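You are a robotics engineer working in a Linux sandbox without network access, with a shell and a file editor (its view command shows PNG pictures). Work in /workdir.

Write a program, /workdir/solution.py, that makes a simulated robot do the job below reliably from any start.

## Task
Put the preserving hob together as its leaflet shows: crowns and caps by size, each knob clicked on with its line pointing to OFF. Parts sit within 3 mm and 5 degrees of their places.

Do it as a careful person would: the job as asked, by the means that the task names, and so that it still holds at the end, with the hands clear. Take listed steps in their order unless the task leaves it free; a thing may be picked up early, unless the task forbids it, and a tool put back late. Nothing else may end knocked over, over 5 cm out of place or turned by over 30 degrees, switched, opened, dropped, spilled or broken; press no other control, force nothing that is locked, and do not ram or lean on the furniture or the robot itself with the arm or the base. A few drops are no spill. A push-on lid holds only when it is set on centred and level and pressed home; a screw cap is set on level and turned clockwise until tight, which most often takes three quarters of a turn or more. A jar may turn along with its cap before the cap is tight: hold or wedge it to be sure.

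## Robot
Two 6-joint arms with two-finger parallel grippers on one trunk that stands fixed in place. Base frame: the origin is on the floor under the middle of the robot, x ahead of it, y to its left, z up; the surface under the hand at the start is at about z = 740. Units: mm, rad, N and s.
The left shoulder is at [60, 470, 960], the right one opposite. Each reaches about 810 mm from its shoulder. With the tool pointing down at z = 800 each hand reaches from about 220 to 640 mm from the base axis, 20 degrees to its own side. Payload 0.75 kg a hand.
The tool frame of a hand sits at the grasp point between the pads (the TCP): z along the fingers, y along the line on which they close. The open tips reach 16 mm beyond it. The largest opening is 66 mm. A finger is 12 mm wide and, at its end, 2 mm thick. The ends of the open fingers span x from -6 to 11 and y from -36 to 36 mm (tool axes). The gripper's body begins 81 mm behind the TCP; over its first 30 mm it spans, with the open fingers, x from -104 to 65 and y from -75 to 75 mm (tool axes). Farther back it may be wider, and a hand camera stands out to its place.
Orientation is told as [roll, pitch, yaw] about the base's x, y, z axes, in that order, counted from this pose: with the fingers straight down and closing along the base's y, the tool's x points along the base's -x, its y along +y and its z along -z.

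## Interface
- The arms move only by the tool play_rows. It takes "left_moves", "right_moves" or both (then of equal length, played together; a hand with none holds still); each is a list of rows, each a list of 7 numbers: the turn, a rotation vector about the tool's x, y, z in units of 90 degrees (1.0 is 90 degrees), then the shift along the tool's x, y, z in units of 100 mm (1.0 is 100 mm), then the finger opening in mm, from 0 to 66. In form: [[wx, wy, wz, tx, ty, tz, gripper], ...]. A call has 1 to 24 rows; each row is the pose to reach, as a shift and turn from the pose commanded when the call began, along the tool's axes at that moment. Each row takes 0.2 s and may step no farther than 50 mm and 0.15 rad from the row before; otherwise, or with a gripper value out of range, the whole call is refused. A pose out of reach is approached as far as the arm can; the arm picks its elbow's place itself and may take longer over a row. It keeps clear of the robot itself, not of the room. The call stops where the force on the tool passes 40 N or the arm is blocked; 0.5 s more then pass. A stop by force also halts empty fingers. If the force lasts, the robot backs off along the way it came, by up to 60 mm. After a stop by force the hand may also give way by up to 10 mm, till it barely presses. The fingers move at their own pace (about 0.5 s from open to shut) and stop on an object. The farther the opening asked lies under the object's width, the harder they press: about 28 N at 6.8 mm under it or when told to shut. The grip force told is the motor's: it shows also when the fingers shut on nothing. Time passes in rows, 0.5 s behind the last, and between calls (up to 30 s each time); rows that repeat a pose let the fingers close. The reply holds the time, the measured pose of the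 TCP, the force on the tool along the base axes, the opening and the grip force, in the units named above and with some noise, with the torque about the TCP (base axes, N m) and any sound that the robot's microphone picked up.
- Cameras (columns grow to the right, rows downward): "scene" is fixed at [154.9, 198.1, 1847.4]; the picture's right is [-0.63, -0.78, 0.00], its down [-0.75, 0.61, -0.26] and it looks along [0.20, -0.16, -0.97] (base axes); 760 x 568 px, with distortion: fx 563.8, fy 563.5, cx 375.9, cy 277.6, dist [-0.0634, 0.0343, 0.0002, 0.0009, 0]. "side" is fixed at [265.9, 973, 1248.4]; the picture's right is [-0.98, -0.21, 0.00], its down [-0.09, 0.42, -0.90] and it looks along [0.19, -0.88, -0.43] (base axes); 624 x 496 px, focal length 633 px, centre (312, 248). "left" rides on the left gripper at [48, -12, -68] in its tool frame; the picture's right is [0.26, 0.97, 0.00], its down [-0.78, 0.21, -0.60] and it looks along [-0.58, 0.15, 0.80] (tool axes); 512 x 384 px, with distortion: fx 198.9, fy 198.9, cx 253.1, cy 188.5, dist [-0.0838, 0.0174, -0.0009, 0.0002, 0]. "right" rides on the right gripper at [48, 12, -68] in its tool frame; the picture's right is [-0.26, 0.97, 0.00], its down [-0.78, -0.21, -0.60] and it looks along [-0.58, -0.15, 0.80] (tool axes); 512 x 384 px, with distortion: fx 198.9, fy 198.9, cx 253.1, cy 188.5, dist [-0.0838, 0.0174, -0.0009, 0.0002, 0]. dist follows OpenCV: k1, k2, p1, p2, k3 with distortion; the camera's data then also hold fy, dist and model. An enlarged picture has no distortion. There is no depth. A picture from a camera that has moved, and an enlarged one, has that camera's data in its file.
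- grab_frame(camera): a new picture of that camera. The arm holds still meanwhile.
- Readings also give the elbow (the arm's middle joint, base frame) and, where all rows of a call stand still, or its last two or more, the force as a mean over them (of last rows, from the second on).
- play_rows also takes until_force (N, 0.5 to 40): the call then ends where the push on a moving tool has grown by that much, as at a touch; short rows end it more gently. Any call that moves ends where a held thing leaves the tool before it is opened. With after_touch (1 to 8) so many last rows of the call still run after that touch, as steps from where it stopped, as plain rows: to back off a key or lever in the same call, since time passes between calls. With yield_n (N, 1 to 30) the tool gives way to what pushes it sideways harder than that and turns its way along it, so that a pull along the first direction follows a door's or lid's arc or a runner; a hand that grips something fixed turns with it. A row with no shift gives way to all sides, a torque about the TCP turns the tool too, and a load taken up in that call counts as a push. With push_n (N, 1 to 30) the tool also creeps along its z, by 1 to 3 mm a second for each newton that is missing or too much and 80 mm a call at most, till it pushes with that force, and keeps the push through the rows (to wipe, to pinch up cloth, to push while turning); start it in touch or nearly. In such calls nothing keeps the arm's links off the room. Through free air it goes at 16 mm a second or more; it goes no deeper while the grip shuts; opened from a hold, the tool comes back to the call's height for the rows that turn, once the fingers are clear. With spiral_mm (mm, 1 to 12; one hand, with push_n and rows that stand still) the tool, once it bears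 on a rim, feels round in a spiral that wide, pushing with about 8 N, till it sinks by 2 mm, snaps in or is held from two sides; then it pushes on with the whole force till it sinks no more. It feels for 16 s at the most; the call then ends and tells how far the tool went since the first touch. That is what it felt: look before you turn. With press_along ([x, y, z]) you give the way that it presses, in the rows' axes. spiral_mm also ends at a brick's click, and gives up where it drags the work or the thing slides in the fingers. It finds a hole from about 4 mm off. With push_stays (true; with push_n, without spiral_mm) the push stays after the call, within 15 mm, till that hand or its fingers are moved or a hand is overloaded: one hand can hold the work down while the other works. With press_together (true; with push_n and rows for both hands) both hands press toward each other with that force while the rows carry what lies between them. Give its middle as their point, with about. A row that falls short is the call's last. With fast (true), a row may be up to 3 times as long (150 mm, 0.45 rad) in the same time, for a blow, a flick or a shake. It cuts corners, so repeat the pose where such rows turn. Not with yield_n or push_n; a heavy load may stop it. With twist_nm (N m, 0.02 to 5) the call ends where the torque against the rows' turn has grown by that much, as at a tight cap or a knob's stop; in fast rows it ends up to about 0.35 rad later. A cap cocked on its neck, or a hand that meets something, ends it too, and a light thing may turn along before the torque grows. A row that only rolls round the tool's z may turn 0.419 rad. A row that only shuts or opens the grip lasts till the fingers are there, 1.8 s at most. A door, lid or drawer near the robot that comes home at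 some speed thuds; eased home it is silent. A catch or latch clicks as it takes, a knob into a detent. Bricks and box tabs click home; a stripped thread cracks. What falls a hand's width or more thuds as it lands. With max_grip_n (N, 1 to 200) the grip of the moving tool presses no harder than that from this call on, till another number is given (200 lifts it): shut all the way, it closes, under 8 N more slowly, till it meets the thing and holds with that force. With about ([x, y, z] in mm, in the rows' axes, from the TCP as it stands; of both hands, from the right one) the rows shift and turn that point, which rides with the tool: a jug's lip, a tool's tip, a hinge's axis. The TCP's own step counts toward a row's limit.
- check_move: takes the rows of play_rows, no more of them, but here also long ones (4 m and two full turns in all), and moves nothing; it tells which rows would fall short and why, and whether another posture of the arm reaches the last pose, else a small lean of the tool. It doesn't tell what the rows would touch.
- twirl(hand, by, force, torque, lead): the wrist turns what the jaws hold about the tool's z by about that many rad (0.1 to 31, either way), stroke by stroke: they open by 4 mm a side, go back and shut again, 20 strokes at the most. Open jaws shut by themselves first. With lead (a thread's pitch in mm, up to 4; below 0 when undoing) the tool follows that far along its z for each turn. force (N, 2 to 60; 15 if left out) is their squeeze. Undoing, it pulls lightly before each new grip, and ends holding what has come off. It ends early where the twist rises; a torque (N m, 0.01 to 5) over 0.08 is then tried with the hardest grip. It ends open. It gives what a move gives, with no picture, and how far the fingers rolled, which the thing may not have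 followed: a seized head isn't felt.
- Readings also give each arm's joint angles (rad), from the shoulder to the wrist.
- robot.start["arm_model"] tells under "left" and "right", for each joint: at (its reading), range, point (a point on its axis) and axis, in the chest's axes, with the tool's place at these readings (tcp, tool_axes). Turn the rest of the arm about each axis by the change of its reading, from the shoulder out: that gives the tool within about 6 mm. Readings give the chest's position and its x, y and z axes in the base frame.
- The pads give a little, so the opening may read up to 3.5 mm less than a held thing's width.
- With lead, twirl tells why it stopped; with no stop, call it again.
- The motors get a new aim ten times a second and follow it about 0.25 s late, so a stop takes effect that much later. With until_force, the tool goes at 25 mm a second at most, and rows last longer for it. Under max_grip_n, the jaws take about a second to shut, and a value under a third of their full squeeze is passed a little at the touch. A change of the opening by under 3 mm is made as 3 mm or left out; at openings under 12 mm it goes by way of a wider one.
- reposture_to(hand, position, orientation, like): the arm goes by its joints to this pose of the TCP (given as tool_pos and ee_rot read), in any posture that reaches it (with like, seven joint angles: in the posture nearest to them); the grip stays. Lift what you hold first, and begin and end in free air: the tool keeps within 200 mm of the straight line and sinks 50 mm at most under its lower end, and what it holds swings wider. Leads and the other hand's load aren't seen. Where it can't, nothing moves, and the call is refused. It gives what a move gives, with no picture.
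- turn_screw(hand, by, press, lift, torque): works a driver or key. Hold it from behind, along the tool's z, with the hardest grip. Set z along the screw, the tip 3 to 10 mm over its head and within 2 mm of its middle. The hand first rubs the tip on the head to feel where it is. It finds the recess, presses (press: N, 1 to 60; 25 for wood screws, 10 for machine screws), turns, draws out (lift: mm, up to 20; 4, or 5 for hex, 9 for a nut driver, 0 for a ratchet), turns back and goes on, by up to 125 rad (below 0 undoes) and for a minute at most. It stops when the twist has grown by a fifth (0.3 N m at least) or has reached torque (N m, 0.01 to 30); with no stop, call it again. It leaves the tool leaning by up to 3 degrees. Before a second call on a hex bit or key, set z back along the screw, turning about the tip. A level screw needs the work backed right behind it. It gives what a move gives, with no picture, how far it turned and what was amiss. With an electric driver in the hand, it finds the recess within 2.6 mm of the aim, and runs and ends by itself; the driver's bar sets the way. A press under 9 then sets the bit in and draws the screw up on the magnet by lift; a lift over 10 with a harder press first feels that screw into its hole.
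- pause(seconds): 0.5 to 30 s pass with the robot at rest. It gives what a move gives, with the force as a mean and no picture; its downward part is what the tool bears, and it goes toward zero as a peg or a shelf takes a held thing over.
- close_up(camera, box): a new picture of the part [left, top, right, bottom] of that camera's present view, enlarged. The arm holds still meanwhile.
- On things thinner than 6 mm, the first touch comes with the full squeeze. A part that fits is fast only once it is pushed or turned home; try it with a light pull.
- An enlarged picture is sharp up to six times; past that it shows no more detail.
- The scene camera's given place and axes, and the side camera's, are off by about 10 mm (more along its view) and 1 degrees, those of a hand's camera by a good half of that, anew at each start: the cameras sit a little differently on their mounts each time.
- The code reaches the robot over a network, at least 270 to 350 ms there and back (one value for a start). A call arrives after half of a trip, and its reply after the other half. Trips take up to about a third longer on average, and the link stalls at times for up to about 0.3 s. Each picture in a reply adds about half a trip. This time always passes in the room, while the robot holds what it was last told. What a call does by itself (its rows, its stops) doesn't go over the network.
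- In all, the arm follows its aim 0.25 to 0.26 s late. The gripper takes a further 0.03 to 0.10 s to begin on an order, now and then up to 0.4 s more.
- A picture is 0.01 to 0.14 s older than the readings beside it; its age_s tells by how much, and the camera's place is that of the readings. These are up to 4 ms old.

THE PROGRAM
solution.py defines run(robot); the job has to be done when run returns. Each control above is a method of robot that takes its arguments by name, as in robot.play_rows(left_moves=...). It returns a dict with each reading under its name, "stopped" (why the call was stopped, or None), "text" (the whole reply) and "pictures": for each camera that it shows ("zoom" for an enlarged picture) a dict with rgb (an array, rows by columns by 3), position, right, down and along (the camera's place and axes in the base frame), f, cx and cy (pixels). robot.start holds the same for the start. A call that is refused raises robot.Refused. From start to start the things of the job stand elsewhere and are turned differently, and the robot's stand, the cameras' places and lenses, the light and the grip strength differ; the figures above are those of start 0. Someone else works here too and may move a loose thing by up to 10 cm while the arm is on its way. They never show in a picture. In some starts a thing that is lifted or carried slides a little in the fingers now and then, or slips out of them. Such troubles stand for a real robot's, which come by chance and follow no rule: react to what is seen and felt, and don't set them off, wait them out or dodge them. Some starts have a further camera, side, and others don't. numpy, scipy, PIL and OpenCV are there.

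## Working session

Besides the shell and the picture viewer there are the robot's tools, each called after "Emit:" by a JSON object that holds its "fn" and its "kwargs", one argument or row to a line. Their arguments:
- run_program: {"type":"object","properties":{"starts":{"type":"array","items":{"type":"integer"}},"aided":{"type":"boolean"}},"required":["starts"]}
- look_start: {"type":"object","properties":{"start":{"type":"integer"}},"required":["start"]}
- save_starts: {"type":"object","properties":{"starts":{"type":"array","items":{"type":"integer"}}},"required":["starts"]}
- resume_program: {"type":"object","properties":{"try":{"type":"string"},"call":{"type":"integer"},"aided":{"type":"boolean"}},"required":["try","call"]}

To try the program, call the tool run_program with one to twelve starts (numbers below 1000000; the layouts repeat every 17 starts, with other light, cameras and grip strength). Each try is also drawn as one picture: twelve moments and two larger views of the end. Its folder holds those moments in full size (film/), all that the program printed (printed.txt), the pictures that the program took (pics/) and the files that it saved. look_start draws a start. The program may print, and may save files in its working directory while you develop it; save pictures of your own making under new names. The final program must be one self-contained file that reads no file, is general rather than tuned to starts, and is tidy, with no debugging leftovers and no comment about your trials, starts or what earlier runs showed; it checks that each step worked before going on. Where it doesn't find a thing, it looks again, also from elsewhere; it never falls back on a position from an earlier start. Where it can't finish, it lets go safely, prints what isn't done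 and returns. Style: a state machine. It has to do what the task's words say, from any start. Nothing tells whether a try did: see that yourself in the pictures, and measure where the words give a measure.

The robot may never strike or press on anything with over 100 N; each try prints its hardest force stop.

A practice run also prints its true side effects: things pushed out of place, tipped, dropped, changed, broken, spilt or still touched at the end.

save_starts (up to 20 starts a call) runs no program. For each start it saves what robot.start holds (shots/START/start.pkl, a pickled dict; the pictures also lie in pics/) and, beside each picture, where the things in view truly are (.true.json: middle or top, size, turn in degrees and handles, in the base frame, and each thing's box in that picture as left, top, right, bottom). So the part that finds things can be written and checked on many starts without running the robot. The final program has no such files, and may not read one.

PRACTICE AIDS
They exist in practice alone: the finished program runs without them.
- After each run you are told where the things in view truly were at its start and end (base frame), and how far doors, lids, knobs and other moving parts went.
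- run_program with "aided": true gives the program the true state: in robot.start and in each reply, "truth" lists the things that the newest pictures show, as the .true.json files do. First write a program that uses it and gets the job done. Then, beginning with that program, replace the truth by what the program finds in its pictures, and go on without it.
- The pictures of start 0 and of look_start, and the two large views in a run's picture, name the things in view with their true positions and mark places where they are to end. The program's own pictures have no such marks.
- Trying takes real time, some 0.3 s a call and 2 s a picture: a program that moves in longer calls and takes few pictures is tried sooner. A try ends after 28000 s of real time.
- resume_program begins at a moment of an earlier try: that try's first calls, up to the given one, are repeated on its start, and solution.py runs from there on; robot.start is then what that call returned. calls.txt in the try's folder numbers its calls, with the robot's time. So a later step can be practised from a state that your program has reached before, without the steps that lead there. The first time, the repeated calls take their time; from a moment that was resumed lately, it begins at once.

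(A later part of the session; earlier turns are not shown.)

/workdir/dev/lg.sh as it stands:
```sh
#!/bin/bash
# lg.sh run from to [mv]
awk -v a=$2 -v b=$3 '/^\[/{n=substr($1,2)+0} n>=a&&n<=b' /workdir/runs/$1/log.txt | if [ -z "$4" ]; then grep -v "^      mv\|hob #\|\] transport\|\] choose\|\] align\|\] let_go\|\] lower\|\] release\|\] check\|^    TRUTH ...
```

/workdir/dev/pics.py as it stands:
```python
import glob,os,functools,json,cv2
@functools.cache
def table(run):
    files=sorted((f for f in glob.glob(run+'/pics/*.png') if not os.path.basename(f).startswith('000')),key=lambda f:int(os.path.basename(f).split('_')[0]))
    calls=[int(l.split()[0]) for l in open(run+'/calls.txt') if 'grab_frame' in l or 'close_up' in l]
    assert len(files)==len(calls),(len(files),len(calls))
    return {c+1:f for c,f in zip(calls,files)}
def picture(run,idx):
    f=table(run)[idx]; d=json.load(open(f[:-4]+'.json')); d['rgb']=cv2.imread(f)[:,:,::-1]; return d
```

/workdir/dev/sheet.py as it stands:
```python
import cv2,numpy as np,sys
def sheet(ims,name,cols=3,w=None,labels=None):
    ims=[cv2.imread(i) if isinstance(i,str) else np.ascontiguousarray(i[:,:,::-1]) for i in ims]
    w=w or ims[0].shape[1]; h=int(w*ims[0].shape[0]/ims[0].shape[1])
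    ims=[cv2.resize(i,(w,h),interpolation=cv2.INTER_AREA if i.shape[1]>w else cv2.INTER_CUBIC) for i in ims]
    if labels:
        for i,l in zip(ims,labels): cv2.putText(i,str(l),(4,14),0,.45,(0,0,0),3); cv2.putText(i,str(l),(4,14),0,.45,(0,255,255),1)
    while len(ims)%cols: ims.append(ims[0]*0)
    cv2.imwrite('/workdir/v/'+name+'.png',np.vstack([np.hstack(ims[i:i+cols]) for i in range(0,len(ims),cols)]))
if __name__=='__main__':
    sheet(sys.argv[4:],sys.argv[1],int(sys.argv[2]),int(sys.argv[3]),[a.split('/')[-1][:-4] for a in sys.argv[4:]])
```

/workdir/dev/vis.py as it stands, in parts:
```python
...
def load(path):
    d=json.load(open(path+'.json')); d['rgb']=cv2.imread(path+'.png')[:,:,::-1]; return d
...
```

```bash
cd /workdir/dev; cat ov.py; python3 ov.py 014_start7 97 98 99 105 108 112
```

```text
import sys,pickle,cv2,numpy as np,glob
from sheet import sheet
from pics import picture
run=glob.glob('/workdir/runs/'+sys.argv[1])[0]; F=pickle.load(open(run+'/dbg.pkl','rb'))['fits']; ims=[];lab=[]
for a in sys.argv[2:]:
    if a[0]=='p': ims.append(picture(run,int(a[1:]))['rgb']); lab.append(a); continue
    r=F[int(a)]; i=0
    for idx,T,hand,px in r['views']:
        im=picture(run,idx)['rgb']; im=(255*(im/255)**.7).astype(np.uint8).copy(); g=r['good'][i:i+len(px)]; i+=len(px)
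        for u,ok in zip(px,g):
            if abs(u).max()<3000: cv2.circle(im,tuple(int(x) for x in u*16),18,(0,255,0) if ok else (255,0,255),-1,cv2.LINE_AA,4)
        ims.append(im); lab.append(f"{a} {r['tag']} p{idx}")
sheet(ims,'a',min(4,len(ims)),480,lab)
```

View /workdir/dev/v/a.png

```text
The path /workdir/dev/v/a.png does not exist. Please provide a valid path.
```

```bash
cd /workdir/dev; cat sheet.py; ls -lat /workdir/v /workdir/dev/v 2>/dev/null | head -5
```

```text
import cv2,numpy as np,sys
def sheet(ims,name,cols=3,w=None,labels=None):
    ims=[cv2.imread(i) if isinstance(i,str) else np.ascontiguousarray(i[:,:,::-1]) for i in ims]
    w=w or ims[0].shape[1]; h=int(w*ims[0].shape[0]/ims[0].shape[1])
    ims=[cv2.resize(i,(w,h),interpolation=cv2.INTER_AREA if i.shape[1]>w else cv2.INTER_CUBIC) for i in ims]
    if labels:
        for i,l in zip(ims,labels): cv2.putText(i,str(l),(4,14),0,.45,(0,0,0),3); cv2.putText(i,str(l),(4,14),0,.45,(0,255,255),1)
    while len(ims)%cols: ims.append(ims[0]*0)
    cv2.imwrite('/workdir/v/'+name+'.png',np.vstack([np.hstack(ims[i:i+cols]) for i in range(0,len(ims),cols)]))
if __name__=='__main__':
    sheet(sys.argv[4:],sys.argv[1],int(sys.argv[2]),int(sys.argv[3]),[a.split('/')[-1][:-4] for a in sys.argv[4:]])
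/workdir/v:
total 21480
-rw-r--r-- 1 agent agent 1107757 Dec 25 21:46 a.png
-rw-r--r-- 1 agent agent 1873706 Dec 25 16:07 b.png
drwxr-xr-x 2 agent agent    4096 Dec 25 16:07 .
```

View /workdir/v/a.png

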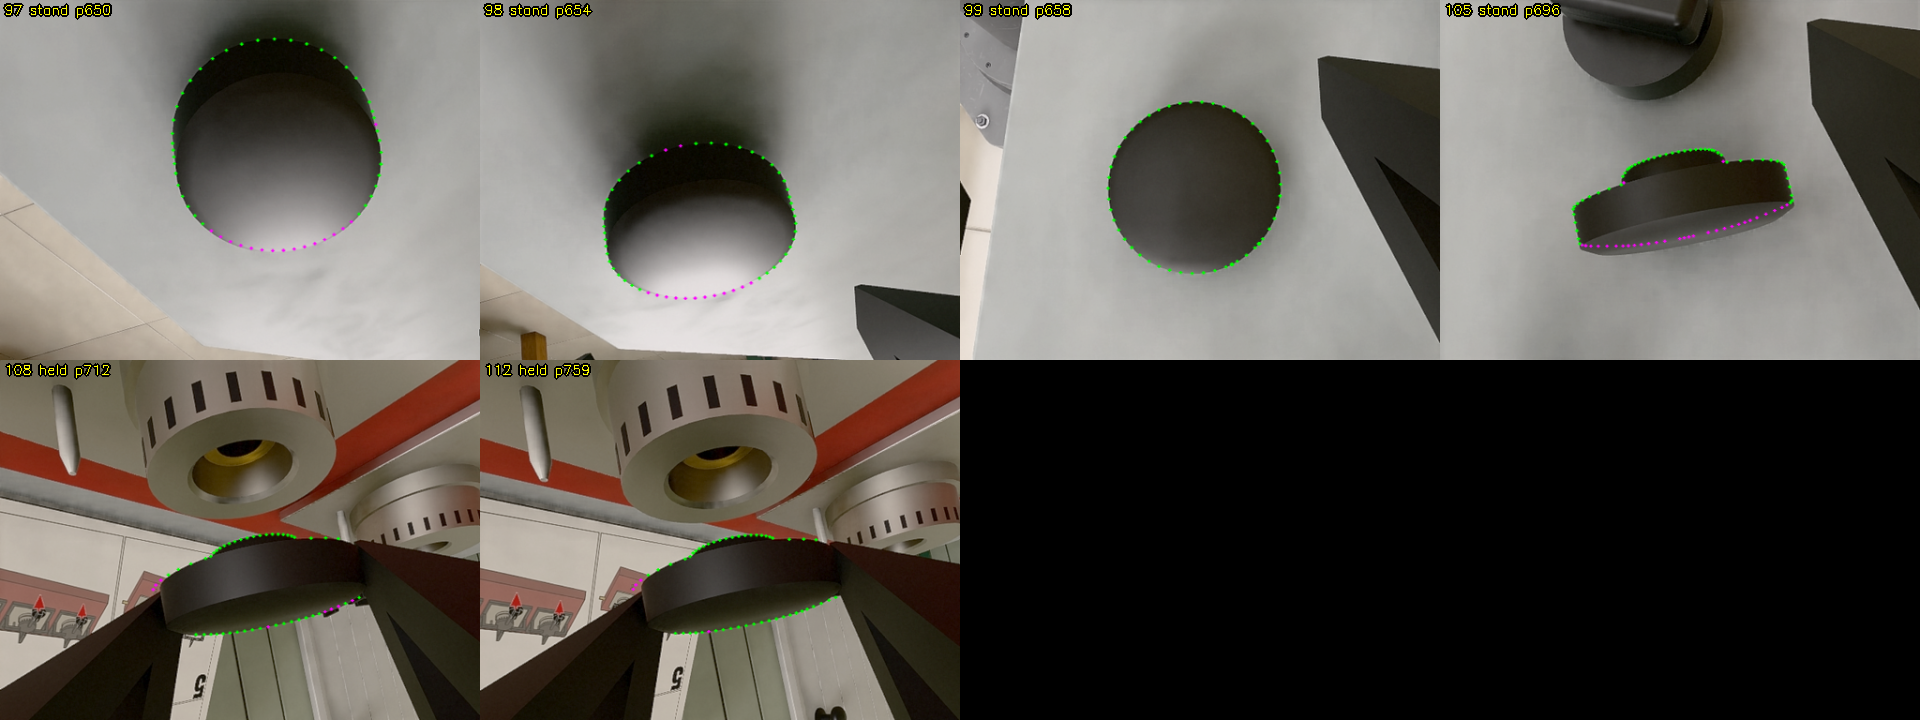

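```bash
cd /workdir/dev; cat > t20.py <<'E'
from lib import *
import re
for d in sorted(glob.glob('/workdir/runs/'+sys.argv[1]+'_start*')):
    D=pickle.load(open(d+'/dbg.pkl','rb')); n=0; out=[]
    for l in open(d+'/log.txt'):
        if l[0]=='[': n=int(l[1:].split()[0]); name=l.split()[4:6] if 'approach' in l else name if 'name' in dir() else ''
        if 'HARNESS' in l or 'left the tool' in l:
            tr=[t for k,t in D['truths'] if n+10<k<n+24 and t]
            odd={(t['name'],t['tilt'],tuple(t['centre'])) for T in tr for t in T if t.get('tilt',0)>4 and t['name']!='preserving hob' and 'leaflet' not in t['name']}
            out.append(f"  {n} {' '.join(name)} {l.split()[3:] if 'HARN' in l else 'REAL'} {[o for o in odd if name[-1] in o[0] or name[0] in o[0]][:1]}")
    print(d[-8:]); print('\n'.join(out))
E
python3 t20.py 014; python3 -c "
import json
for t in json.load(open('/workdir/shots/0/pics/000_scene.true.json'))['things']:
    if 'cap' in t['name'] or 'crown' in t['name']: print(t)
"
```

```text
4_start0
  58 mixer tube ['17', '0.48'] [('mixer tube', 87, (345.0, 137.0, 749.0))]
  88 mixer tube ['27', '0.0'] [('mixer tube', 87, (344.0, 139.0, 749.0))]
  314 medium crown ['20', '-0.14'] []
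  344 medium crown ['24', '-0.34'] []
  584 medium cap ['25', '0.18'] []
  614 medium cap ['15', '0.23'] []
  787 small cap REAL []
  858 pan support ['24', '0.0'] []
  970 pan support ['18', '0.0'] []
  1176 knob right ['21', '0.28'] [('hob knob', 95, (113.0, -230.0, 17.0))]
4_start1
  142 mixer tube ['33', '-0.49'] [('mixer tube', 87, (309.0, 386.0, 749.0))]
  250 medium crown ['28', '0.28'] [('medium burner crown', 180, (407.0, -261.0, 752.0))]
  373 large crown ['6', '0.43'] [('medium burner crown', 180, (533.0, -114.0, 807.0))]
  486 medium cap ['27', '-0.43'] [('medium burner crown', 180, (533.0, -114.0, 807.0))]
_start11
  97 mixer tube ['18', '-0.19'] []
  274 small crown ['12', '-0.13'] [('small burner crown', 180, (690.0, -250.0, 752.0))]
  507 large cap ['21', '-0.21'] []
  535 large cap ['32', '0.29'] []
4_start2
  54 mixer tube ['34', '0.36'] [('mixer tube', 87, (393.0, 20.0, 749.0))]
  82 mixer tube ['27', '-0.1'] [('mixer tube', 87, (396.0, 21.0, 749.0))]
  309 large crown ['28', '0.21'] []
  337 large crown ['13', '0.11'] []
  642 pan support ['13', '-0.0'] []
  670 pan support ['29', '-0.0'] []
  899 knob right ['21', '0.45'] []
  928 knob right ['18', '-0.47'] [('hob knob', 90, (439.0, -82.0, 758.0))]
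4_start3
  56 mixer tube ['7', '-0.33'] [('mixer tube', 87, (533.0, 317.0, 749.0))]
  131 mixer tube ['16', '0.19'] [('mixer tube', 87, (439.0, 329.0, 749.0))]
  563 small cap ['26', '0.27'] []
  592 small cap ['13', '-0.41'] [('small burner cap', 180, (424.0, -338.0, 748.0))]
4_start4
  100 mixer tube ['22', '-0.16'] [('mixer tube', 87, (262.0, -209.0, 749.0))]
  1262 small crown ['15', '-0.34'] [('small burner crown', 180, (594.0, -386.0, 752.0))]
  1300 small crown ['6', '-0.07'] [('small burner crown', 180, (593.0, -387.0, 752.0))]
  1422 small crown REAL [('small burner crown', 90, (348.0, 158.0, 761.0))]
  1605 medium cap ['21', '0.44'] []
  1635 medium cap ['10', '0.11'] []
  1716 small cap REAL []
  1854 pan support ['19', '0.0'] []
  1884 pan support ['28', '-0.0'] []
  2134 knob left ['32', '0.08'] []
  2164 knob left ['18', '0.49'] []
4_start6
  52 mixer tube ['32', '0.41'] [('mixer tube', 87, (514.0, 233.0, 749.0))]
  79 mixer tube ['10', '0.15'] [('mixer tube', 87, (510.0, 237.0, 749.0))]
  293 medium crown ['34', '-0.4'] [('medium burner crown', 180, (495.0, -325.0, 752.0))]
  321 medium crown ['14', '-0.35'] [('medium burner crown', 180, (504.0, -324.0, 752.0))]
4_start7
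  134 mixer tube REAL [('mixer tube', 87, (510.0, -70.0, 791.0))]
  156 mixer tube ['31', '0.41'] [('mixer tube', 87, (506.0, -61.0, 791.0))]
  190 mixer tube ['23', '0.49'] [('mixer tube', 87, (500.0, -49.0, 791.0))]
  317 medium crown REAL []
  337 medium crown ['9', '-0.22'] []
  405 large crown ['24', '-0.06'] []
  555 medium cap ['5', '-0.23'] []
  583 medium cap ['30', '-0.18'] []
  1682 pan support ['16', '-0.0'] []
  1750 pan support ['21', '0.0'] []
  1899 knob right ['10', '-0.03'] []
  2058 knob right ['23', '-0.03'] []
{'name': 'large burner crown', 'centre': [607.0, -226.0, 752.0], 'size': [58.0, 58.0, 25.0], 'yaw': -26.0, 'tilt': 0, 'foot_top_z': [740.0, 765.0], 'box': [390, 102, 418, 131]}
{'name': 'large burner cap', 'centre': [375.0, -239.0, 748.0], 'size': [60.0, 60.0, 16.0], 'yaw': -92.0, 'tilt': 0, 'foot_top_z': [740.0, 755.0], 'box': [465, 180, 494, 207]}
{'name': 'small burner crown', 'centre': [556.0, -306.0, 752.0], 'size': [42.0, 42.0, 25.0], 'yaw': -87.0, 'tilt': 0, 'foot_top_z': [740.0, 765.0], 'box': [438, 101, 459, 123]}
{'name': 'small burner cap', 'centre': [334.0, -342.0, 748.0], 'size': [44.0, 44.0, 16.0], 'yaw': 78.0, 'tilt': 0, 'foot_top_z': [740.0, 755.0], 'box': [519, 169, 541, 190]}
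{'name': 'medium burner crown', 'centre': [490.0, -204.0, 752.0], 'size': [50.0, 50.0, 25.0], 'yaw': -66.0, 'tilt': 0, 'foot_top_z': [740.0, 765.0], 'box': [419, 148, 444, 174]}
{'name': 'medium burner cap', 'centre': [425.0, -341.0, 748.0], 'size': [52.0, 52.0, 16.0], 'yaw': -59.0, 'tilt': 0, 'foot_top_z': [740.0, 755.0], 'box': [490, 141, 513, 160]}
```

```bash
cd /workdir/dev; ./lg.sh 014_start4 110 168 mv | tail -32; echo; ./lg.sh 014_start7 120 160 mv | head -30
```

```text
[136 191s 140r] transport 
 mv 137 d [-0. -0. 31.2] miss [-0.4 -0.6 -0.6 -0.1 -0.2 0. ] F [-0.9 -0.8 -6. ] w 18.7 
 mv 138 d [95.7 291.9 0.6] miss [-1.2 -2.7 0.4 -0.4 0.5 0.2] F [-6.3 -12.2 1.4] w 18.7 
 mv 139 d [1.2 2.7 -10.4] miss [-0.4 -0.3 -0.4 -0. -0. -0.2] F [-6.4 -13.1 1.6] w 18.7 
[139 198s 144r] align 
 held #15 pic142 mixer tube share 0.84 n 78 x [0.2 -0. 0. -0.2 -0.2 -0.3] w 18.7 lean 89.8
 hob #16 pic142 hob share 0.83 n 134 x [0.6 1.9 0.3 -0.1 0.3 -0.2] [-0.3 0.1 0.1 -0.1 0. 0.1]
 OFF [-40.7 -1.9 0.1 0.1 -0.5 0. ] TRUTH off [11.8 17.6 27.5] tilt 91 yaw 148.0
[141 198s 145r] lower 
 mv 142 d [-1.3 0.9 -32. ] miss [0.1 0.9 0.1 0.2 -0.1 -0.1] F [-7.3 -11.6 3.8] w 18.7 h 8.9 off [9.8 19.6 -4.5] tilt 91 yaw 148.0
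 mv 143 d [-0.1 -0.9 -5.6] miss [1.1 1.5 1.3 0.3 -0.5 0.2] F [-3.8 -8. 3.2] w 18.7 h 4.5 off [10.8 19.6 -9.5] tilt 91 yaw 149.0
 mv 144 d [-1.1 -1.5 -1.3] miss [-0.7 -0.1 -0.4 -0.2 -0. 0.1] F [-6.4 -13.9 2. ] w 18.7 h 3.2 off [8.8 18.6 -11.5] tilt 91 yaw 147.0
 mv 145 d [0.7 0.1 -6.1] miss [0.1 1.9 2.7 0.1 -0.3 0.1] F [-2.4 -5.9 3. ] w 18.7 h -0.5 off [9.8 20.6 -14.5] tilt 91 yaw 148.0
[145 206s 148r] release 
 mv 147 d [0. 0. 30.9] miss [0.3 0.1 0.3 -0.2 -0.1 -0.2] F [0.5 0.3 -5.8] w 29.6 
[147 210s 150r] survey 
 mv 148 d [-0. -0. 205.5] miss [-2.4 1.3 -13.7 -0.6 0.8 0.2] F [-2.5 -3.9 -4.5] w 29.6 
 mv 149 d [-293. -306.8 13.7] miss [1.3 5.5 9.9 1.3 -0.2 -0.1] F [-0.1 7.3 0.7] w 29.6 
 loose 14 seated 1
[158 216s 159r] choose 
[158 216s 159r] approach mixer tube left tilt 40 from [317.7 74.5 750.5] to [526.4 17.1 762. ] seat 1 cost 7.9
 mv 159 d [292.6 -99.5 0. ] miss [-0.6 -0.7 -1.9 0.4 -0.2 -0.3] F [-7.1 5.6 -1.2] w 37.1 
 mv 160 d [0.6 0.7 -177.3] miss [0.9 -0.4 1. -0.2 -0.1 0.1] F [1.8 -0.3 2.9] w 37.1 
 stand #17 pic163 mixer tube share 0.72 n 120 x [5.6 3.3 -0.9 -0.4 -1.9 0. ] lean 88.1
 mv 163 d [-4.3 1.4 -33.2] miss [-0.5 -0.7 0.6 -0. -0.2 0.1] F [1.4 -0.7 3.4] w 37.1 
 stand #18 pic166 mixer tube share 0.76 n 126 x [-1. 0.1 0.2 0.1 -0.6 0. ] lean 87.6
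[165 232s 163r] grasp 
 mv 166 d [0.5 0.9 -13.1] miss [0. -0.4 -0.9 0.2 0.5 0. ] F [-4.5 6.1 4.2] w 37.1 
 mv 167 d [-0. 0.4 -18.4] miss [1.2 -1.9 8. -0.5 -0.3 -0.4] F [-9.8 11. 18.3] w 35.9 
 SETBACK 2 in grasp -> let_go
[167 236s 164r] let_go 
 mv 169 d [0. 0. 35.] miss [-0.3 -0.7 -1.9 -0.1 -0.1 -0.2] F [6.8 -5.2 -6.3] w 37.1 

[126 198s 139r] grasp 
 mv 127 d [1.5 -1. -14.8] miss [-0.1 0.5 0.7 0.1 -0. -0.1] F [-6.8 -11.4 2.7] w 37.0 
 mv 128 d [0.1 -0.5 -19.7] miss [-0.3 -0.4 -1.9 0.1 -0. -0. ] F [-2.8 -3.1 3.6] w 37.0 
 mv 129 d [0.3 0.4 1.9] miss [-0.4 -1.6 -2.6 -0.3 0.1 0.1] F [-7.3 -12.1 3.6] w 37.0 
 mv 130 d [0.4 1.6 2.6] miss [0.6 -1. -1. -0.1 -0.1 -0.1] F [-0.5 0.2 -4.9] w 37.0 
 mv 132 d [-1.7 0.4 20.2] miss [0.9 -1.7 -2.9 -0.1 -0.1 -0.2] F [2.5 2.7 -5.8] w 19.8 
 held #16 pic135 mixer tube share 0.89 n 102 x [0.3 -0.2 0.1 -0.8 0.6 0.5] w 19.8 lean 1.6
[134 209s 144r] transport 
 mv 135 d [-0. -0. 55.5] miss [-0.7 -1.5 -0.5 -0.1 0. -0.1] F [1.3 2.7 -5.7] w 19.8 
 STOP 136 play_rows stopped in row 9 (right hand): the held thing left the tool; the commanded pose is now the measured one
 mv 136 d [209.4 -173.1 0.5] miss [-20.3 24.3 2.7 -0.1 0.4 3.8] F [-9.9 -7.1 -0.4] w 0.0 
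[136 215s 146r] mishap 
 SETBACK 1 in mishap -> let_go
[136 215s 146r] let_go 
 mv 138 d [0. 0. 35.] miss [3.8 3.5 19.3 1.7 -1.9 0.2] F [5.2 5.3 -3.9] w 37.0 
[138 220s 147r] survey 
 sync right 139 True [-0.1 -0.4 0.5] [-1. -31.3 14.9 -0.3 -17.9 2.9]
 mv 140 d [-0. -0. 84.8] miss [0.6 0.7 -11.6 -0.6 0.8 0.1] F [14.7 11.9 2.4] w 37.0 
 mv 141 d [-520.2 -131.1 11.6] miss [0.8 -2.9 2.5 0.8 0.1 0. ] F [0. 5.9 0.9] w 37.0 
 fallen? mixer tube [988. 482.] 38 share 0.91 n 131 at [495.3 -32.1 792.1] lean 90
 fallen? mixer tube [804. 682.5] 31 share 0.00 n 0 at [395.4 82. 783. ] lean 180
 loose 14 seated 1
[148 227s 158r] choose 
[148 227s 160r] approach mixer tube right tilt 45 from [495.3 -32.1 792.1] to [574.8 -98. 762. ] seat 2 cost 8.1
 mv 150 d [464.4 141.5 0. ] miss [-1.3 0.2 -3.5 -0.4 0.1 0.1] F [-14.1 -6.7 -2.5] w 37.0 
 mv 151 d [1.3 -0.2 -133.3] miss [1.2 1.7 1.5 -0.1 -0. -0.1] F [0.6 0.5 3. ] w 37.0 
 stand #17 pic154 mixer tube share 0.83 n 137 x [1. 1. 1.4 1.5 -1.1 -0. ] lean 88.7
 mv 154 d [-0.5 -2.9 -29.7] miss [2.1 -1.2 -0.8 0.1 -0.4 -0.2] F [1. 1.5 3.2] w 37.0 
 stand #18 pic157 mixer tube share 0.83 n 137 x [2. -0.6 -0.2 -0.6 -2.9 0. ] lean 85.7
[156 246s 166r] grasp 
```

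```bash
cd /workdir/dev; ./lg.sh 014_start11 285 385; echo;  ./lg.sh 014_start11 450 512; echo; ./lg.sh 014_start2 938 1110 | head -50
```

```text
[285 429s 266r] mishap 
 SETBACK 2 in mishap -> let_go
[287 433s 267r] survey 
 loose 11 seated 4
[296 440s 275r] approach small crown right tilt 29 from [680.4 -223.3 740. ] to [364. -20.7 740. ] seat None cost 8.2
 fallen? small crown [240.1 79.7] 30 share 0.84 n 68 at [683.7 -223.5 765.3] lean 180
 stand #42 pic302 small crown share 0.84 n 68 x [-0.5 -0.3 -0.4 0. 0.5 0. ] lean 179.5
 SETBACK 3 in approach -> choose
[301 453s 281r] approach small crown right tilt 45 from [683.4 -224. 765.7] to [375.1 -86.9 761. ] seat None cost 16.9
 stand #43 pic305 small crown share 0.88 n 66 x [0.9 0. 0.3 -0.2 0.8 0. ] lean 179.5
 stand #44 pic308 small crown share 0.90 n 65 x [0.1 0.4 -0. 0.5 -0.3 0. ] lean 179.9
[307 461s 284r] grasp 
 held #45 pic314 small crown share 0.93 n 52 x [0.7 0.2 0.1 0.1 0.3 -0. ] w 39.8 lean 179.8
 held #46 pic319 small crown share 0.96 n 53 x [0. -0. 0. -0. 0.1 0. ] w 39.8 lean 90.2
 OFF [37.8 1.4 -0.6 -0.2 -0.2 -0.3] TRUTH off [-8.8 7.2 7. ] tilt 90 yaw -121.0
[325 490s 299r] survey 
 loose 11 seated 4
[334 498s 311r] approach small crown left tilt 45 from [375.1 -86.9 761. ] to [574.5 136.1 788. ] seat 0 cost 6.7
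 stand #48 pic339 small crown share 0.93 n 112 x [-0. 3.8 0.7 0.1 0.4 -0. ] lean 89.6
 stand #49 pic342 small crown share 0.89 n 119 x [-0.2 0.3 0.5 0.3 -0.5 0. ] lean 90.1
[341 512s 319r] grasp 
 held #50 pic351 small crown share 0.84 n 93 x [0.7 -0.1 0.6 -0.4 0.2 -0.4] w 40.1 lean 90.2
 held #51 pic356 small crown share 0.95 n 105 x [0.1 -0.1 -0.3 0.1 0.2 0. ] w 40.1 lean 0.5
 OFF [0.5 1.1 36.4 0.2 0.7 -0.3] TRUTH off [-0. -1. 35.] tilt 1 yaw 153.0
 held #53 pic365 small crown share 0.92 n 92 x [0. 0. 0.2 -0.1 0.4 0. ] w 40.1 lean 0.7
 OFF [-1. -0.2 1. -0.3 0.7 -0.2] TRUTH off [1. 0. 0.] tilt 1 yaw 154.0
[366 552s 345r] inspect 
 stand #55 pic370 small crown share 0.90 n 102 x [-0.9 0.4 0.6 0.9 1. -0. ] lean 1.3
 OFF [-1.2 0.4 0.6 0.9 1. -0.1] TRUTH off [1. 0. 0.] tilt 0 yaw 154.0
[369 554s 347r] survey 
 loose 10 seated 5
[378 562s 355r] approach large crown right tilt 35 from [676. -160.7 740. ] to [364. -20.7 740. ] seat None cost 8.0
 stand #57 pic383 large crown share 0.90 n 179 x [-0.1 0.1 0.7 -0.1 0.1 -0. ] lean 0.2
 stand #58 pic386 large crown share 0.93 n 186 x [-0. 0.1 -0.1 0.1 0. 0. ] lean 0.1
[385 578s 360r] grasp 
 held #59 pic392 large crown share 0.87 n 157 x [0.6 0.2 -0.2 0.3 0.5 0.2] w 56.5 lean 0.4

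[454 672s 413r] verify 
 stands medium crown 0 True share 0.92 x [0.8 -0.1 0. -0. -0. -0. ]
 stands small crown 0 True share 0.91 x [-1.3 -0.2 0. -0. 0. 0. ]
 stands large crown 0 True share 0.91 x [1. 0.2 0. 0. -0. 0. ]
[454 672s 413r] review 
[454 672s 416r] approach medium cap right tilt 35 from [500.8 -243. 740. ] to [574.9 11.1 807. ] seat 0 cost 5.6
 fallen? medium cap [233.2 79. ] 30 share 0.07 n 7 at [509. -282.8 749.4] lean 22
 stand #71 pic459 medium cap share 0.00 n 0 x [0. 0. 0. 0. 0. 0.] lean 0.0
 SETBACK 4 in approach -> survey
[459 687s 421r] survey 
 loose 9 seated 6
[468 697s 431r] approach medium cap right tilt 35 from [530.1 -322.9 740. ] to [574.9 11.1 807. ] seat 0 cost 5.6
 stand #72 pic473 medium cap share 0.94 n 98 x [-1.3 0.9 3.1 -0.4 -0.6 -0. ] lean 0.7
 stand #73 pic476 medium cap share 0.87 n 90 x [0.1 -0.1 -0.6 0. -0.3 0. ] lean 1.0
[475 714s 437r] grasp 
 held #74 pic483 medium cap share 1.00 n 79 x [-0.2 0.3 0.3 -0.2 -0.6 0.2] w 50.6 lean 1.7
 held #75 pic488 medium cap share 0.91 n 72 x [0.2 0. 0.1 -0.1 -0.1 -0. ] w 50.6 lean 0.2
 OFF [0.1 0.8 20.1 -0. 0.1 0.2] TRUTH off [0. 1. 18.] tilt 2 yaw 102.0
 held #77 pic495 medium cap share 0.99 n 78 x [-0. -0. 0. 0. 0. 0.] w 50.6 lean 0.4
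 OFF [1.7 0.3 1.4 -0. -0.5 0.1] TRUTH off [1. 2. 0.] tilt 1 yaw 102.0
[496 748s 459r] inspect 
 fallen? medium cap [237.6 98.4] 30 share 0.70 n 42 at [602.9 14.5 796. ] lean 20
 stand #79 pic501 medium cap share 0.62 n 38 x [-0.2 0.2 -1.2 -4.4 -5.1 -0. ] lean 13.0
 OFF [21.7 -17.1 -12. 11.1 6.7 -0.2] TRUTH off [-4. -9. 6.] tilt 0 yaw 110.0
 SETBACK 5 in inspect -> choose
[500 749s 464r] approach large cap right tilt 0 from [373.2 -180.3 740. ] to [364. -20.7 740. ] seat None cost 6.6
 stand #81 pic505 large cap share 1.00 n 104 x [1.1 0.8 3.1 -0. -0.2 0. ] lean 0.2
 stand #82 pic508 large cap share 1.00 n 104 x [0. -0.1 -0.2 -0. -0.1 0. ] lean 0.3
[507 761s 469r] grasp 
 held #83 pic514 large cap share 1.00 n 86 x [-0. 0.2 -0.2 -0. -0.2 -0.3] w 59.0 lean 0.3
 HARNESS drop cap 21 -0.21

[938 1415s 872r] mishap 
 SETBACK 8 in mishap -> let_go
[940 1419s 873r] survey 
 fallen? knob [1011.5 595. ] 53 share 0.87 n 62 at [435.8 -80.3 757.6] lean 89
 loose 2 seated 13
[949 1425s 886r] approach knob right tilt 0 from [357.9 -110.4 740. ] to [382.8 0.1 740. ] seat None cost 3.3
 stand #161 pic954 knob share 0.84 n 93 x [-0.5 -0.4 0.6 -0.1 -0.1 -0.5] lean 0.2
 stand #162 pic957 knob share 0.85 n 94 x [-0. -0.2 0.3 -0. 0.1 0.3] lean 0.1
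[956 1444s 891r] grasp 
 held #163 pic963 knob share 0.97 n 85 x [-0.7 0.1 -1.2 0.2 2.2 0.2] w 11.0 lean 2.1
 held #164 pic967 knob share 0.95 n 84 x [0.1 0. -0.1 0.1 -0.3 -0. ] w 11.0 lean 0.4
 OFF [-1.1 -0.9 28.3 0.3 0.4 0.2] TRUTH off [-1. 1. 28.] tilt 2 yaw 180.0
[971 1470s 902r] survey 
 loose 2 seated 13
[980 1476s 910r] approach knob left tilt 0 from [383.6 1.4 740. ] to [497.9 137.1 782.3] seat 0 cost 0.4
 stand #166 pic985 knob share 0.83 n 91 x [0.2 -0. -0.3 0. 0. 0.2] lean 0.0
 stand #167 pic988 knob share 0.89 n 95 x [0.1 0.2 -0.1 -0. -0. -0. ] lean 0.0
[987 1490s 914r] grasp 
 held #168 pic994 knob share 0.88 n 35 x [-0.1 0.5 -0.9 -0.8 -1. 0.8] w 11.0 lean 1.5
 held #169 pic999 knob share 0.78 n 29 x [1.1 -0.2 -1.8 -1.5 -12.6 0.6] w 11.0 lean 12.0
 OFF [0.1 3.4 26.6 2.1 -11.5 -0.5] TRUTH off [-2. 2. 25.7] tilt 2 yaw -90.0
[998 1506s 923r] replan 
 held #171 pic1004 knob share 0.88 n 36 x [0.1 -0.1 -1.2 -0.3 -1.9 0.6] w 11.0 lean 2.0
 OFF [1.3 -0.7 28.4 -0. -2. -0.6] TRUTH off [1. -1. 22.7] tilt 13 yaw -89.0
[1024 1550s 954r] back_off 
 held #173 pic1028 knob share 0.88 n 36 x [0.1 -0.1 -0.6 0. -0.2 0.4] w 11.0 lean 0.3
 OFF [0.8 0.2 25.6 -0. -0.3 -0.4] TRUTH off [0. 0. 18.7] tilt 15 yaw -88.0
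[1049 1590s 985r] back_off 
 held #175 pic1053 knob share 0.89 n 34 x [0.2 -0. -0.7 0. 0.1 0.3] w 11.0 lean 0.7
 OFF [-2.4 1.6 18.4 0.4 0.6 0. ] TRUTH off [-3. 1. 10.7] tilt 16 yaw -88.0
[1066 1618s 1006r] back_off 
 held #177 pic1070 knob share 0.86 n 48 x [0.1 -0. -0.5 0. -0.3 0.8] w 11.0 lean 0.2
 OFF [-2.3 0.9 19.8 0. 0.3 -0.9] TRUTH off [-3. 1. 11.7] tilt 16 yaw -88.0
[1088 1653s 1039r] back_off 
 SETBACK 9 in back_off -> replan
[1089 1655s 1040r] replan 
 held #179 pic1095 knob share 0.88 n 49 x [0. -0. -0.3 0.2 0.1 0.6] w 11.0 lean 0.7
 OFF [-3.7 -0.6 26.3 -0.4 0.6 -0.4] TRUTH off [-2. 3. 17.] tilt 16 yaw -147.0
[1101 1677s 1052r] survey 
 loose 2 seated 13
[1110 1683s 1061r] approach knob left tilt 0 from [381.9 96.9 740. ] to [497.9 137.1 782.3] seat 0 cost 0.2
 sync left 1111 True [-0.3 0.8 -0.4] [3.9 2.2 -9.2 -0.8 -3.1 1.7]
 stand #181 pic1116 knob share 0.87 n 95 x [0.4 -0.2 -0.1 -0. -0.1 -0.1] lean 0.1
 stand #182 pic1119 knob share 0.86 n 92 x [0.1 0. -0.1 0. -0.1 0.2] lean 0.1
```

```bash
cd /workdir; wc -l src/*; cat src/a_geom.py src/b_view.py
```

```text
  131 src/a_geom.py
  168 src/b_view.py
  156 src/c_things.py
   90 src/d_arm.py
  270 src/e_scene.py
  200 src/f_move.py
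  274 src/g_plan.py
  114 src/h_look.py
  403 src/j_job.py
 1806 total
from dataclasses import dataclass

import cv2
import numpy as np
from scipy.spatial import ConvexHull
from scipy.spatial.transform import Rotation


# ---------------------------------------------------------------- poses (4 x 4, mm and rad)

def pose(shift=(0, 0, 0), turn=(0, 0, 0)):
    """Pose from a shift and a rotation vector; both may be stacks."""
    shift, turn = np.broadcast_arrays(np.asarray(shift, float), np.asarray(turn, float))
    out = np.tile(np.eye(4), shift.shape[:-1] + (1, 1))
    out[..., :3, :3] = Rotation.from_rotvec(turn.reshape(-1, 3).copy()).as_matrix().reshape(shift.shape + (3,))
    out[..., :3, 3] = shift
    return out


def spin(axis, angle):
    """Turn about x, y or z (axis 0, 1, 2); the angle may be a stack."""
    angle = np.asarray(angle, float)
    out = np.tile(np.eye(4), angle.shape + (1, 1))
    i, j = (axis + 1) % 3, (axis + 2) % 3
    out[..., i, i] = out[..., j, j] = np.cos(angle)
    out[..., j, i] = np.sin(angle)
    out[..., i, j] = -np.sin(angle)
    return out


def turns(symmetry):
    """So many equal turns about z; a fair number of them for 0."""
    count = symmetry or 24
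    return spin(2, np.arange(count) * 2 * np.pi / count)


def inv(T):
    return np.linalg.inv(T)


def carry(T, points):
    """Points of a frame, told in the frame's parent."""
    return np.asarray(points, float) @ np.swapaxes(T[..., :3, :3], -1, -2) + T[..., None, :3, 3]


def twist(T):
    """Shift and rotation vector of a pose, as six numbers."""
    turn = Rotation.from_matrix(T[..., :3, :3].reshape(-1, 3, 3)).as_rotvec()
    return np.concatenate([T[..., :3, 3], turn.reshape(T.shape[:-2] + (3,))], -1)


def wrap(angle, period=2 * np.pi):
    return (angle + period / 2) % period - period / 2


def heading(T):
    return np.arctan2(T[..., 1, 0], T[..., 0, 0])


def lean(T):
    return np.arccos(np.clip(T[..., 2, 2], -1, 1))


def apart(a, b):
    """The level distance between two poses."""
    return np.linalg.norm(a[..., :2, 3] - b[..., :2, 3], axis=-1)


def unit(v):
    return v / (np.linalg.norm(v, axis=-1, keepdims=True) + 1e-12)


UP = np.array([0., 0., 1.])


# ---------------------------------------------------------------- shapes made of convex pieces

class Piece:
    """A convex solid of one colour, with points spread along its edges."""

    def __init__(self, corners, colour, spacing=2., decal=False, creases=False):
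        self.corners = np.asarray(corners, float)
        self.colour, self.decal, self.creases = colour, decal, creases
        hull = ConvexHull(self.corners)
        faces = hull.equations
        self.planes = np.unique(faces.round(5), axis=0)
        self.middle = self.corners.mean(0)
        self.radius = np.linalg.norm(self.corners - self.middle, axis=1).max()
        rows = []
        for i, k in np.ndindex(hull.neighbors.shape):
            j = hull.neighbors[i, k]
            if j > i and faces[i, :3] @ faces[j, :3] < .9999:
                a, b = self.corners[np.delete(hull.simplices[i], k)]
                length = np.linalg.norm(b - a)
                count = max(1, round(length / spacing)) if length > .3 else 0
                rows += [[a + (b - a) * (n + .5) / count, (b - a) / length, faces[i, :3], faces[j, :3]]
                         for n in range(count)]
        self.edges = np.array(rows)

    def meets(self, eye, points, margin=0., reach=np.inf):
        """Which rays from the eye through the points enter the piece within reach times their length."""
        rays = points - eye
        hit = np.linalg.norm(np.cross(unit(rays), self.middle - eye), axis=1) < self.radius + 2 * max(margin, 0)
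        if hit.any():
            rate = rays[hit] @ self.planes[:, :3].T
            at = (margin - self.planes @ np.append(eye, 1)) / np.where(abs(rate) < 1e-9, 1e-9, rate)
            enter, leave = np.where(rate < 0, at, 0).max(1), np.where(rate >= 0, at, np.inf).min(1)
            hit[hit] = (enter < leave) & (enter < np.broadcast_to(reach, hit.shape)[hit])
        return hit


def lathe(profile, x=0., y=0., sides=48):
    """Corners of a turned body from its (radius, height) profile."""
    a = np.arange(sides) * 2 * np.pi / sides
    return np.vstack([np.c_[x + r * np.cos(a), y + r * np.sin(a), np.full(sides, z)] for r, z in profile])


def block(xs, ys, zs):
    return np.array([(x, y, z) for x in xs for y in ys for z in zs], float)


def hides(eye, points, dark, things):
    """Which of the points have one of the (shape, pose) things before them, or are dark with a black one behind."""
    hidden = np.zeros(len(points), bool)
    for shape, T in things:
        back = inv(T)
        own_eye, own_points = carry(back, [eye])[0], carry(back, points)
        for piece in shape:
            if not piece.decal:
                hidden |= piece.meets(own_eye, own_points, 1., np.where(dark & (piece.colour == 'black'), np.inf, 1.))
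    return hidden


# ---------------------------------------------------------------- pictures and edge fitting

def camera_pose(picture):
    u, _, v = np.linalg.svd(np.array([picture['right'], picture['down'], picture['along']], float).T)
    T = pose(picture['position'])
    T[:3, :3] = u @ v
    return T


def likeness(rgb, colour):
    """A value that rises by about 1 from the usual background to the named colour."""
    r, g, b = rgb[..., 0], rgb[..., 1], rgb[..., 2]
    if colour == 'black':
        return -.7 * np.log(rgb.max(-1) + 25)
    if colour == 'white':
        return .7 * np.log(rgb.min(-1) + 40)
    if colour == 'brass':
        return 3 * (g - b) / (r + g + b + 30)
    if colour == 'grey':                                 # brightness and hue: a step of either sign counts
        return 2 * np.log(g + 25) + 3j * np.log((r + 40) / (b + 40))
    redness = 2 * (r - g) / (r + g + 30)
    return redness if colour == 'red' else -redness


class View:
    """A picture with the pose that its camera is believed to have."""

    def __init__(self, picture, T, blockers=()):
        self.rgb = np.asarray(picture['rgb'], np.float32)
        self.size = np.array(self.rgb.shape[1::-1])
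        self.focal = np.array([picture['f'], picture.get('fy', picture['f'])])
        self.centre = np.array([picture['cx'], picture['cy']]) - .5
        self.matrix = np.array([[self.focal[0], 0, self.centre[0]], [0, self.focal[1], self.centre[1]], [0, 0, 1]])
        self.dist = np.array(picture.get('dist', np.zeros(5)), float)
        self.picture, self.T, self.blockers = picture, T, list(blockers)

    def local(self, points):
        return (points - self.T[:3, 3]) @ self.T[:3, :3]

    def project(self, points):
        q = self.local(points)
        depth = np.maximum(q[..., 2], 1e-3)
        x, y = q[..., 0] / depth, q[..., 1] / depth
        if self.dist.any():
            k1, k2, p1, p2, k3 = self.dist
            r = np.minimum(x * x + y * y, 6)
            gain = 1 + r * (k1 + r * (k2 + r * k3))
            x, y = (x * gain + 2 * p1 * x * y + p2 * (r + 2 * x * x),
                    y * gain + 2 * p2 * x * y + p1 * (r + 2 * y * y))
        return np.stack([x, y], -1) * self.focal + self.centre

    def shows(self, points, border=5):
        px = self.project(points)
        return ((px > border) & (px < self.size - 1 - border)).all(-1) & (self.local(points)[..., 2] > 15)

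    def on_plane(self, px, z):
        """Where the rays through these pixels meet the level plane at height z."""
        flat = cv2.undistortPoints(np.array(px, float).reshape(-1, 1, 2), self.matrix, self.dist).reshape(-1, 2)
        rays = np.c_[flat, np.ones(len(flat))] @ self.T[:3, :3].T
        return self.T[:3, 3] + rays * ((z - self.T[2, 3]) / rays[:, 2:])

    def sample(self, px):
        px = np.asarray(px, np.float32)
        return cv2.remap(self.rgb, px[..., 0], px[..., 1], cv2.INTER_LINEAR, borderMode=cv2.BORDER_REPLICATE)

    def scale(self, points):
        """Pixels per millimetre at the points."""
        return self.focal[0] / np.maximum(self.local(points)[..., 2], 15)


def outline(view, shape, T, blockers=()):
    """Visible edge points of a shape: places in its frame, outward normals in the picture, colours."""
    eye = carry(inv(T), [view.T[:3, 3]])[0]
    found, colours = [], []
    for piece in shape:
        point, _, n1, n2 = piece.edges.transpose(1, 0, 2)
        front1, front2 = ((eye - point) * n1).sum(1) > 0, ((eye - point) * n2).sum(1) > 0
        edges = piece.edges[(front1 != front2) | (piece.creases & front1 & front2 & ((n1 * n2).sum(1) < .3))]
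        edges = edges[view.shows(carry(T, edges[:, 0]))] if piece.colour else edges[:0]
        for other in shape:
            if other is not piece and not other.decal and len(edges):
                reach = np.inf if other.colour == piece.colour and not piece.decal else .999
                edges = edges[~other.meets(eye, edges[:, 0], -.02, reach)]
        found.append(edges)
        colours += [piece.colour] * len(edges)
    edges, colours = np.vstack(found), np.array(colours, str)
    clear = ~hides(view.T[:3, 3], carry(T, edges[:, 0]), colours == 'black', view.blockers + list(blockers))
    point, along, n1, n2 = edges[clear].transpose(1, 0, 2)
    px = view.project(carry(T, point))
    tangent = unit(view.project(carry(T, point + .1 * along)) - px)
    normal = np.c_[-tangent[:, 1], tangent[:, 0]]
    outward = view.project(carry(T, point + .1 * unit(n1 + n2))) - px
    return point, normal * np.where((normal * outward).sum(1) < 0, -1, 1)[:, None], colours[clear]


def edge_strength(view, px, normal, colours, reach):
    """How much of an edge of each point's colour lies at the offsets -reach .. reach px along its normal."""
    steps = np.arange(-reach - 2, reach + 3.)
    side = np.c_[-normal[:, 1], normal[:, 0]]
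    rgb = sum(view.sample((px + k * side)[:, None] + steps[:, None] * normal[:, None]) for k in (-1.5, 0, 1.5)) / 3
    strength = np.zeros((len(px), 2 * reach + 1))
    for colour in np.unique(colours):
        f = likeness(rgb[colours == colour], colour)
        drop = (f[:, :-4] + f[:, 1:-3] - f[:, 3:-1] - f[:, 4:]) / 2
        strength[colours == colour] = abs(drop) if colour == 'grey' else drop
    return strength, rgb[:, 2:-2]


def match_edges(view, shape, T, span, blockers=()):
    """For each visible edge point the best edge in the picture within span mm, and whether there is one."""
    point, normal, colours = outline(view, shape, T, blockers)
    if not len(point):
        return point, normal, np.zeros((0, 2)), np.zeros(0, bool)
    px = view.project(carry(T, point))
    limit = np.clip(span * view.scale(carry(T, point)), 2.5, 80)
    reach = int(limit.max()) + 4
    strength, rgb = edge_strength(view, px, normal, colours, reach)
    offsets = np.arange(-reach, reach + 1)
    peak = (strength >= np.roll(strength, 1, 1)) & (strength >= np.roll(strength, -1, 1))
    near = offsets / limit[:, None]
    merit = np.where(peak & (abs(near) <= 1), np.tanh(2 * strength) * np.exp(-.7 * near ** 2), -1)
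    best = np.clip(merit.argmax(1), 3, 2 * reach - 3)
    rows = np.arange(len(best))
    found = (merit[rows, best] > 0) & (strength[rows, best] > .12)
    window = rgb[rows[:, None], best[:, None] + np.arange(-3, 4)]
    change = window[:, -1] - window[:, 0]
    part = ((window - window[:, :1]) * change[:, None]).sum(2) / ((change ** 2).sum(1, keepdims=True) + 1e-6)
    shift = offsets[best] + np.clip(3.5 - part.clip(0, 1).sum(1), -1.5, 1.5)
    return point, normal, px + normal * shift[:, None], found


class Fit:
    """The pose of a shape that best explains the edges in some views.

    The spread gives the standard deviation of the first guess along and about the axes of the
    pivot frame. `info` is the information of the pictures alone in that frame, and `share` the
    part of the expected edge points that were found in their place."""

    def __init__(self, views, shape, guess, spread, spans, pivot=None, blockers=(), begin=None):
        pivot = guess if pivot is None else pivot
        place = lambda x: pivot @ pose(x[..., :3], x[..., 3:]) @ inv(pivot) @ guess
        prior = np.diag(1 / np.maximum(spread, 1e-6) ** 2)
        x = np.zeros(6) if begin is None else twist(inv(pivot) @ begin @ inv(guess) @ pivot)
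        nudge = np.vstack([np.zeros(6), np.eye(6) * 1e-5])
        for span in spans:
            matches = [(view, *match_edges(view, shape, place(x), span, blockers)) for view in views]
            soft = np.concatenate([np.maximum(span / 4 * view.scale(carry(place(x), point)), .6)
                                   for view, point, *_ in matches])
            found = np.concatenate([m[4] for m in matches])
            for _ in range(4):
                poses = place(x + nudge)
                miss = np.hstack([((view.project(carry(poses, point)) - px) * normal).sum(-1)
                                  for view, point, normal, px, _ in matches])
                slope = (miss[1:] - miss[0]) / 1e-5
                weight = found / (1 + (miss[0] / soft) ** 2) ** 2 / (2 * soft) ** 2
                self.info = slope * weight @ slope.T
                x = x - np.linalg.solve(self.info + prior, slope * weight @ miss[0] + prior @ x)
        self.T, self.x, self.matches = place(x), x, matches
        self.good = found & (abs(miss[0]) < 2 * soft)
        self.count = int(self.good.sum())
        self.share = self.count / max(len(found), 20)
        self.points = np.vstack([m[1] for m in matches])[self.good]
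        self.doubt = np.sqrt(np.diag(np.linalg.inv(self.info + prior)))

    def merit(self):
        return self.count * self.share ** 2
```

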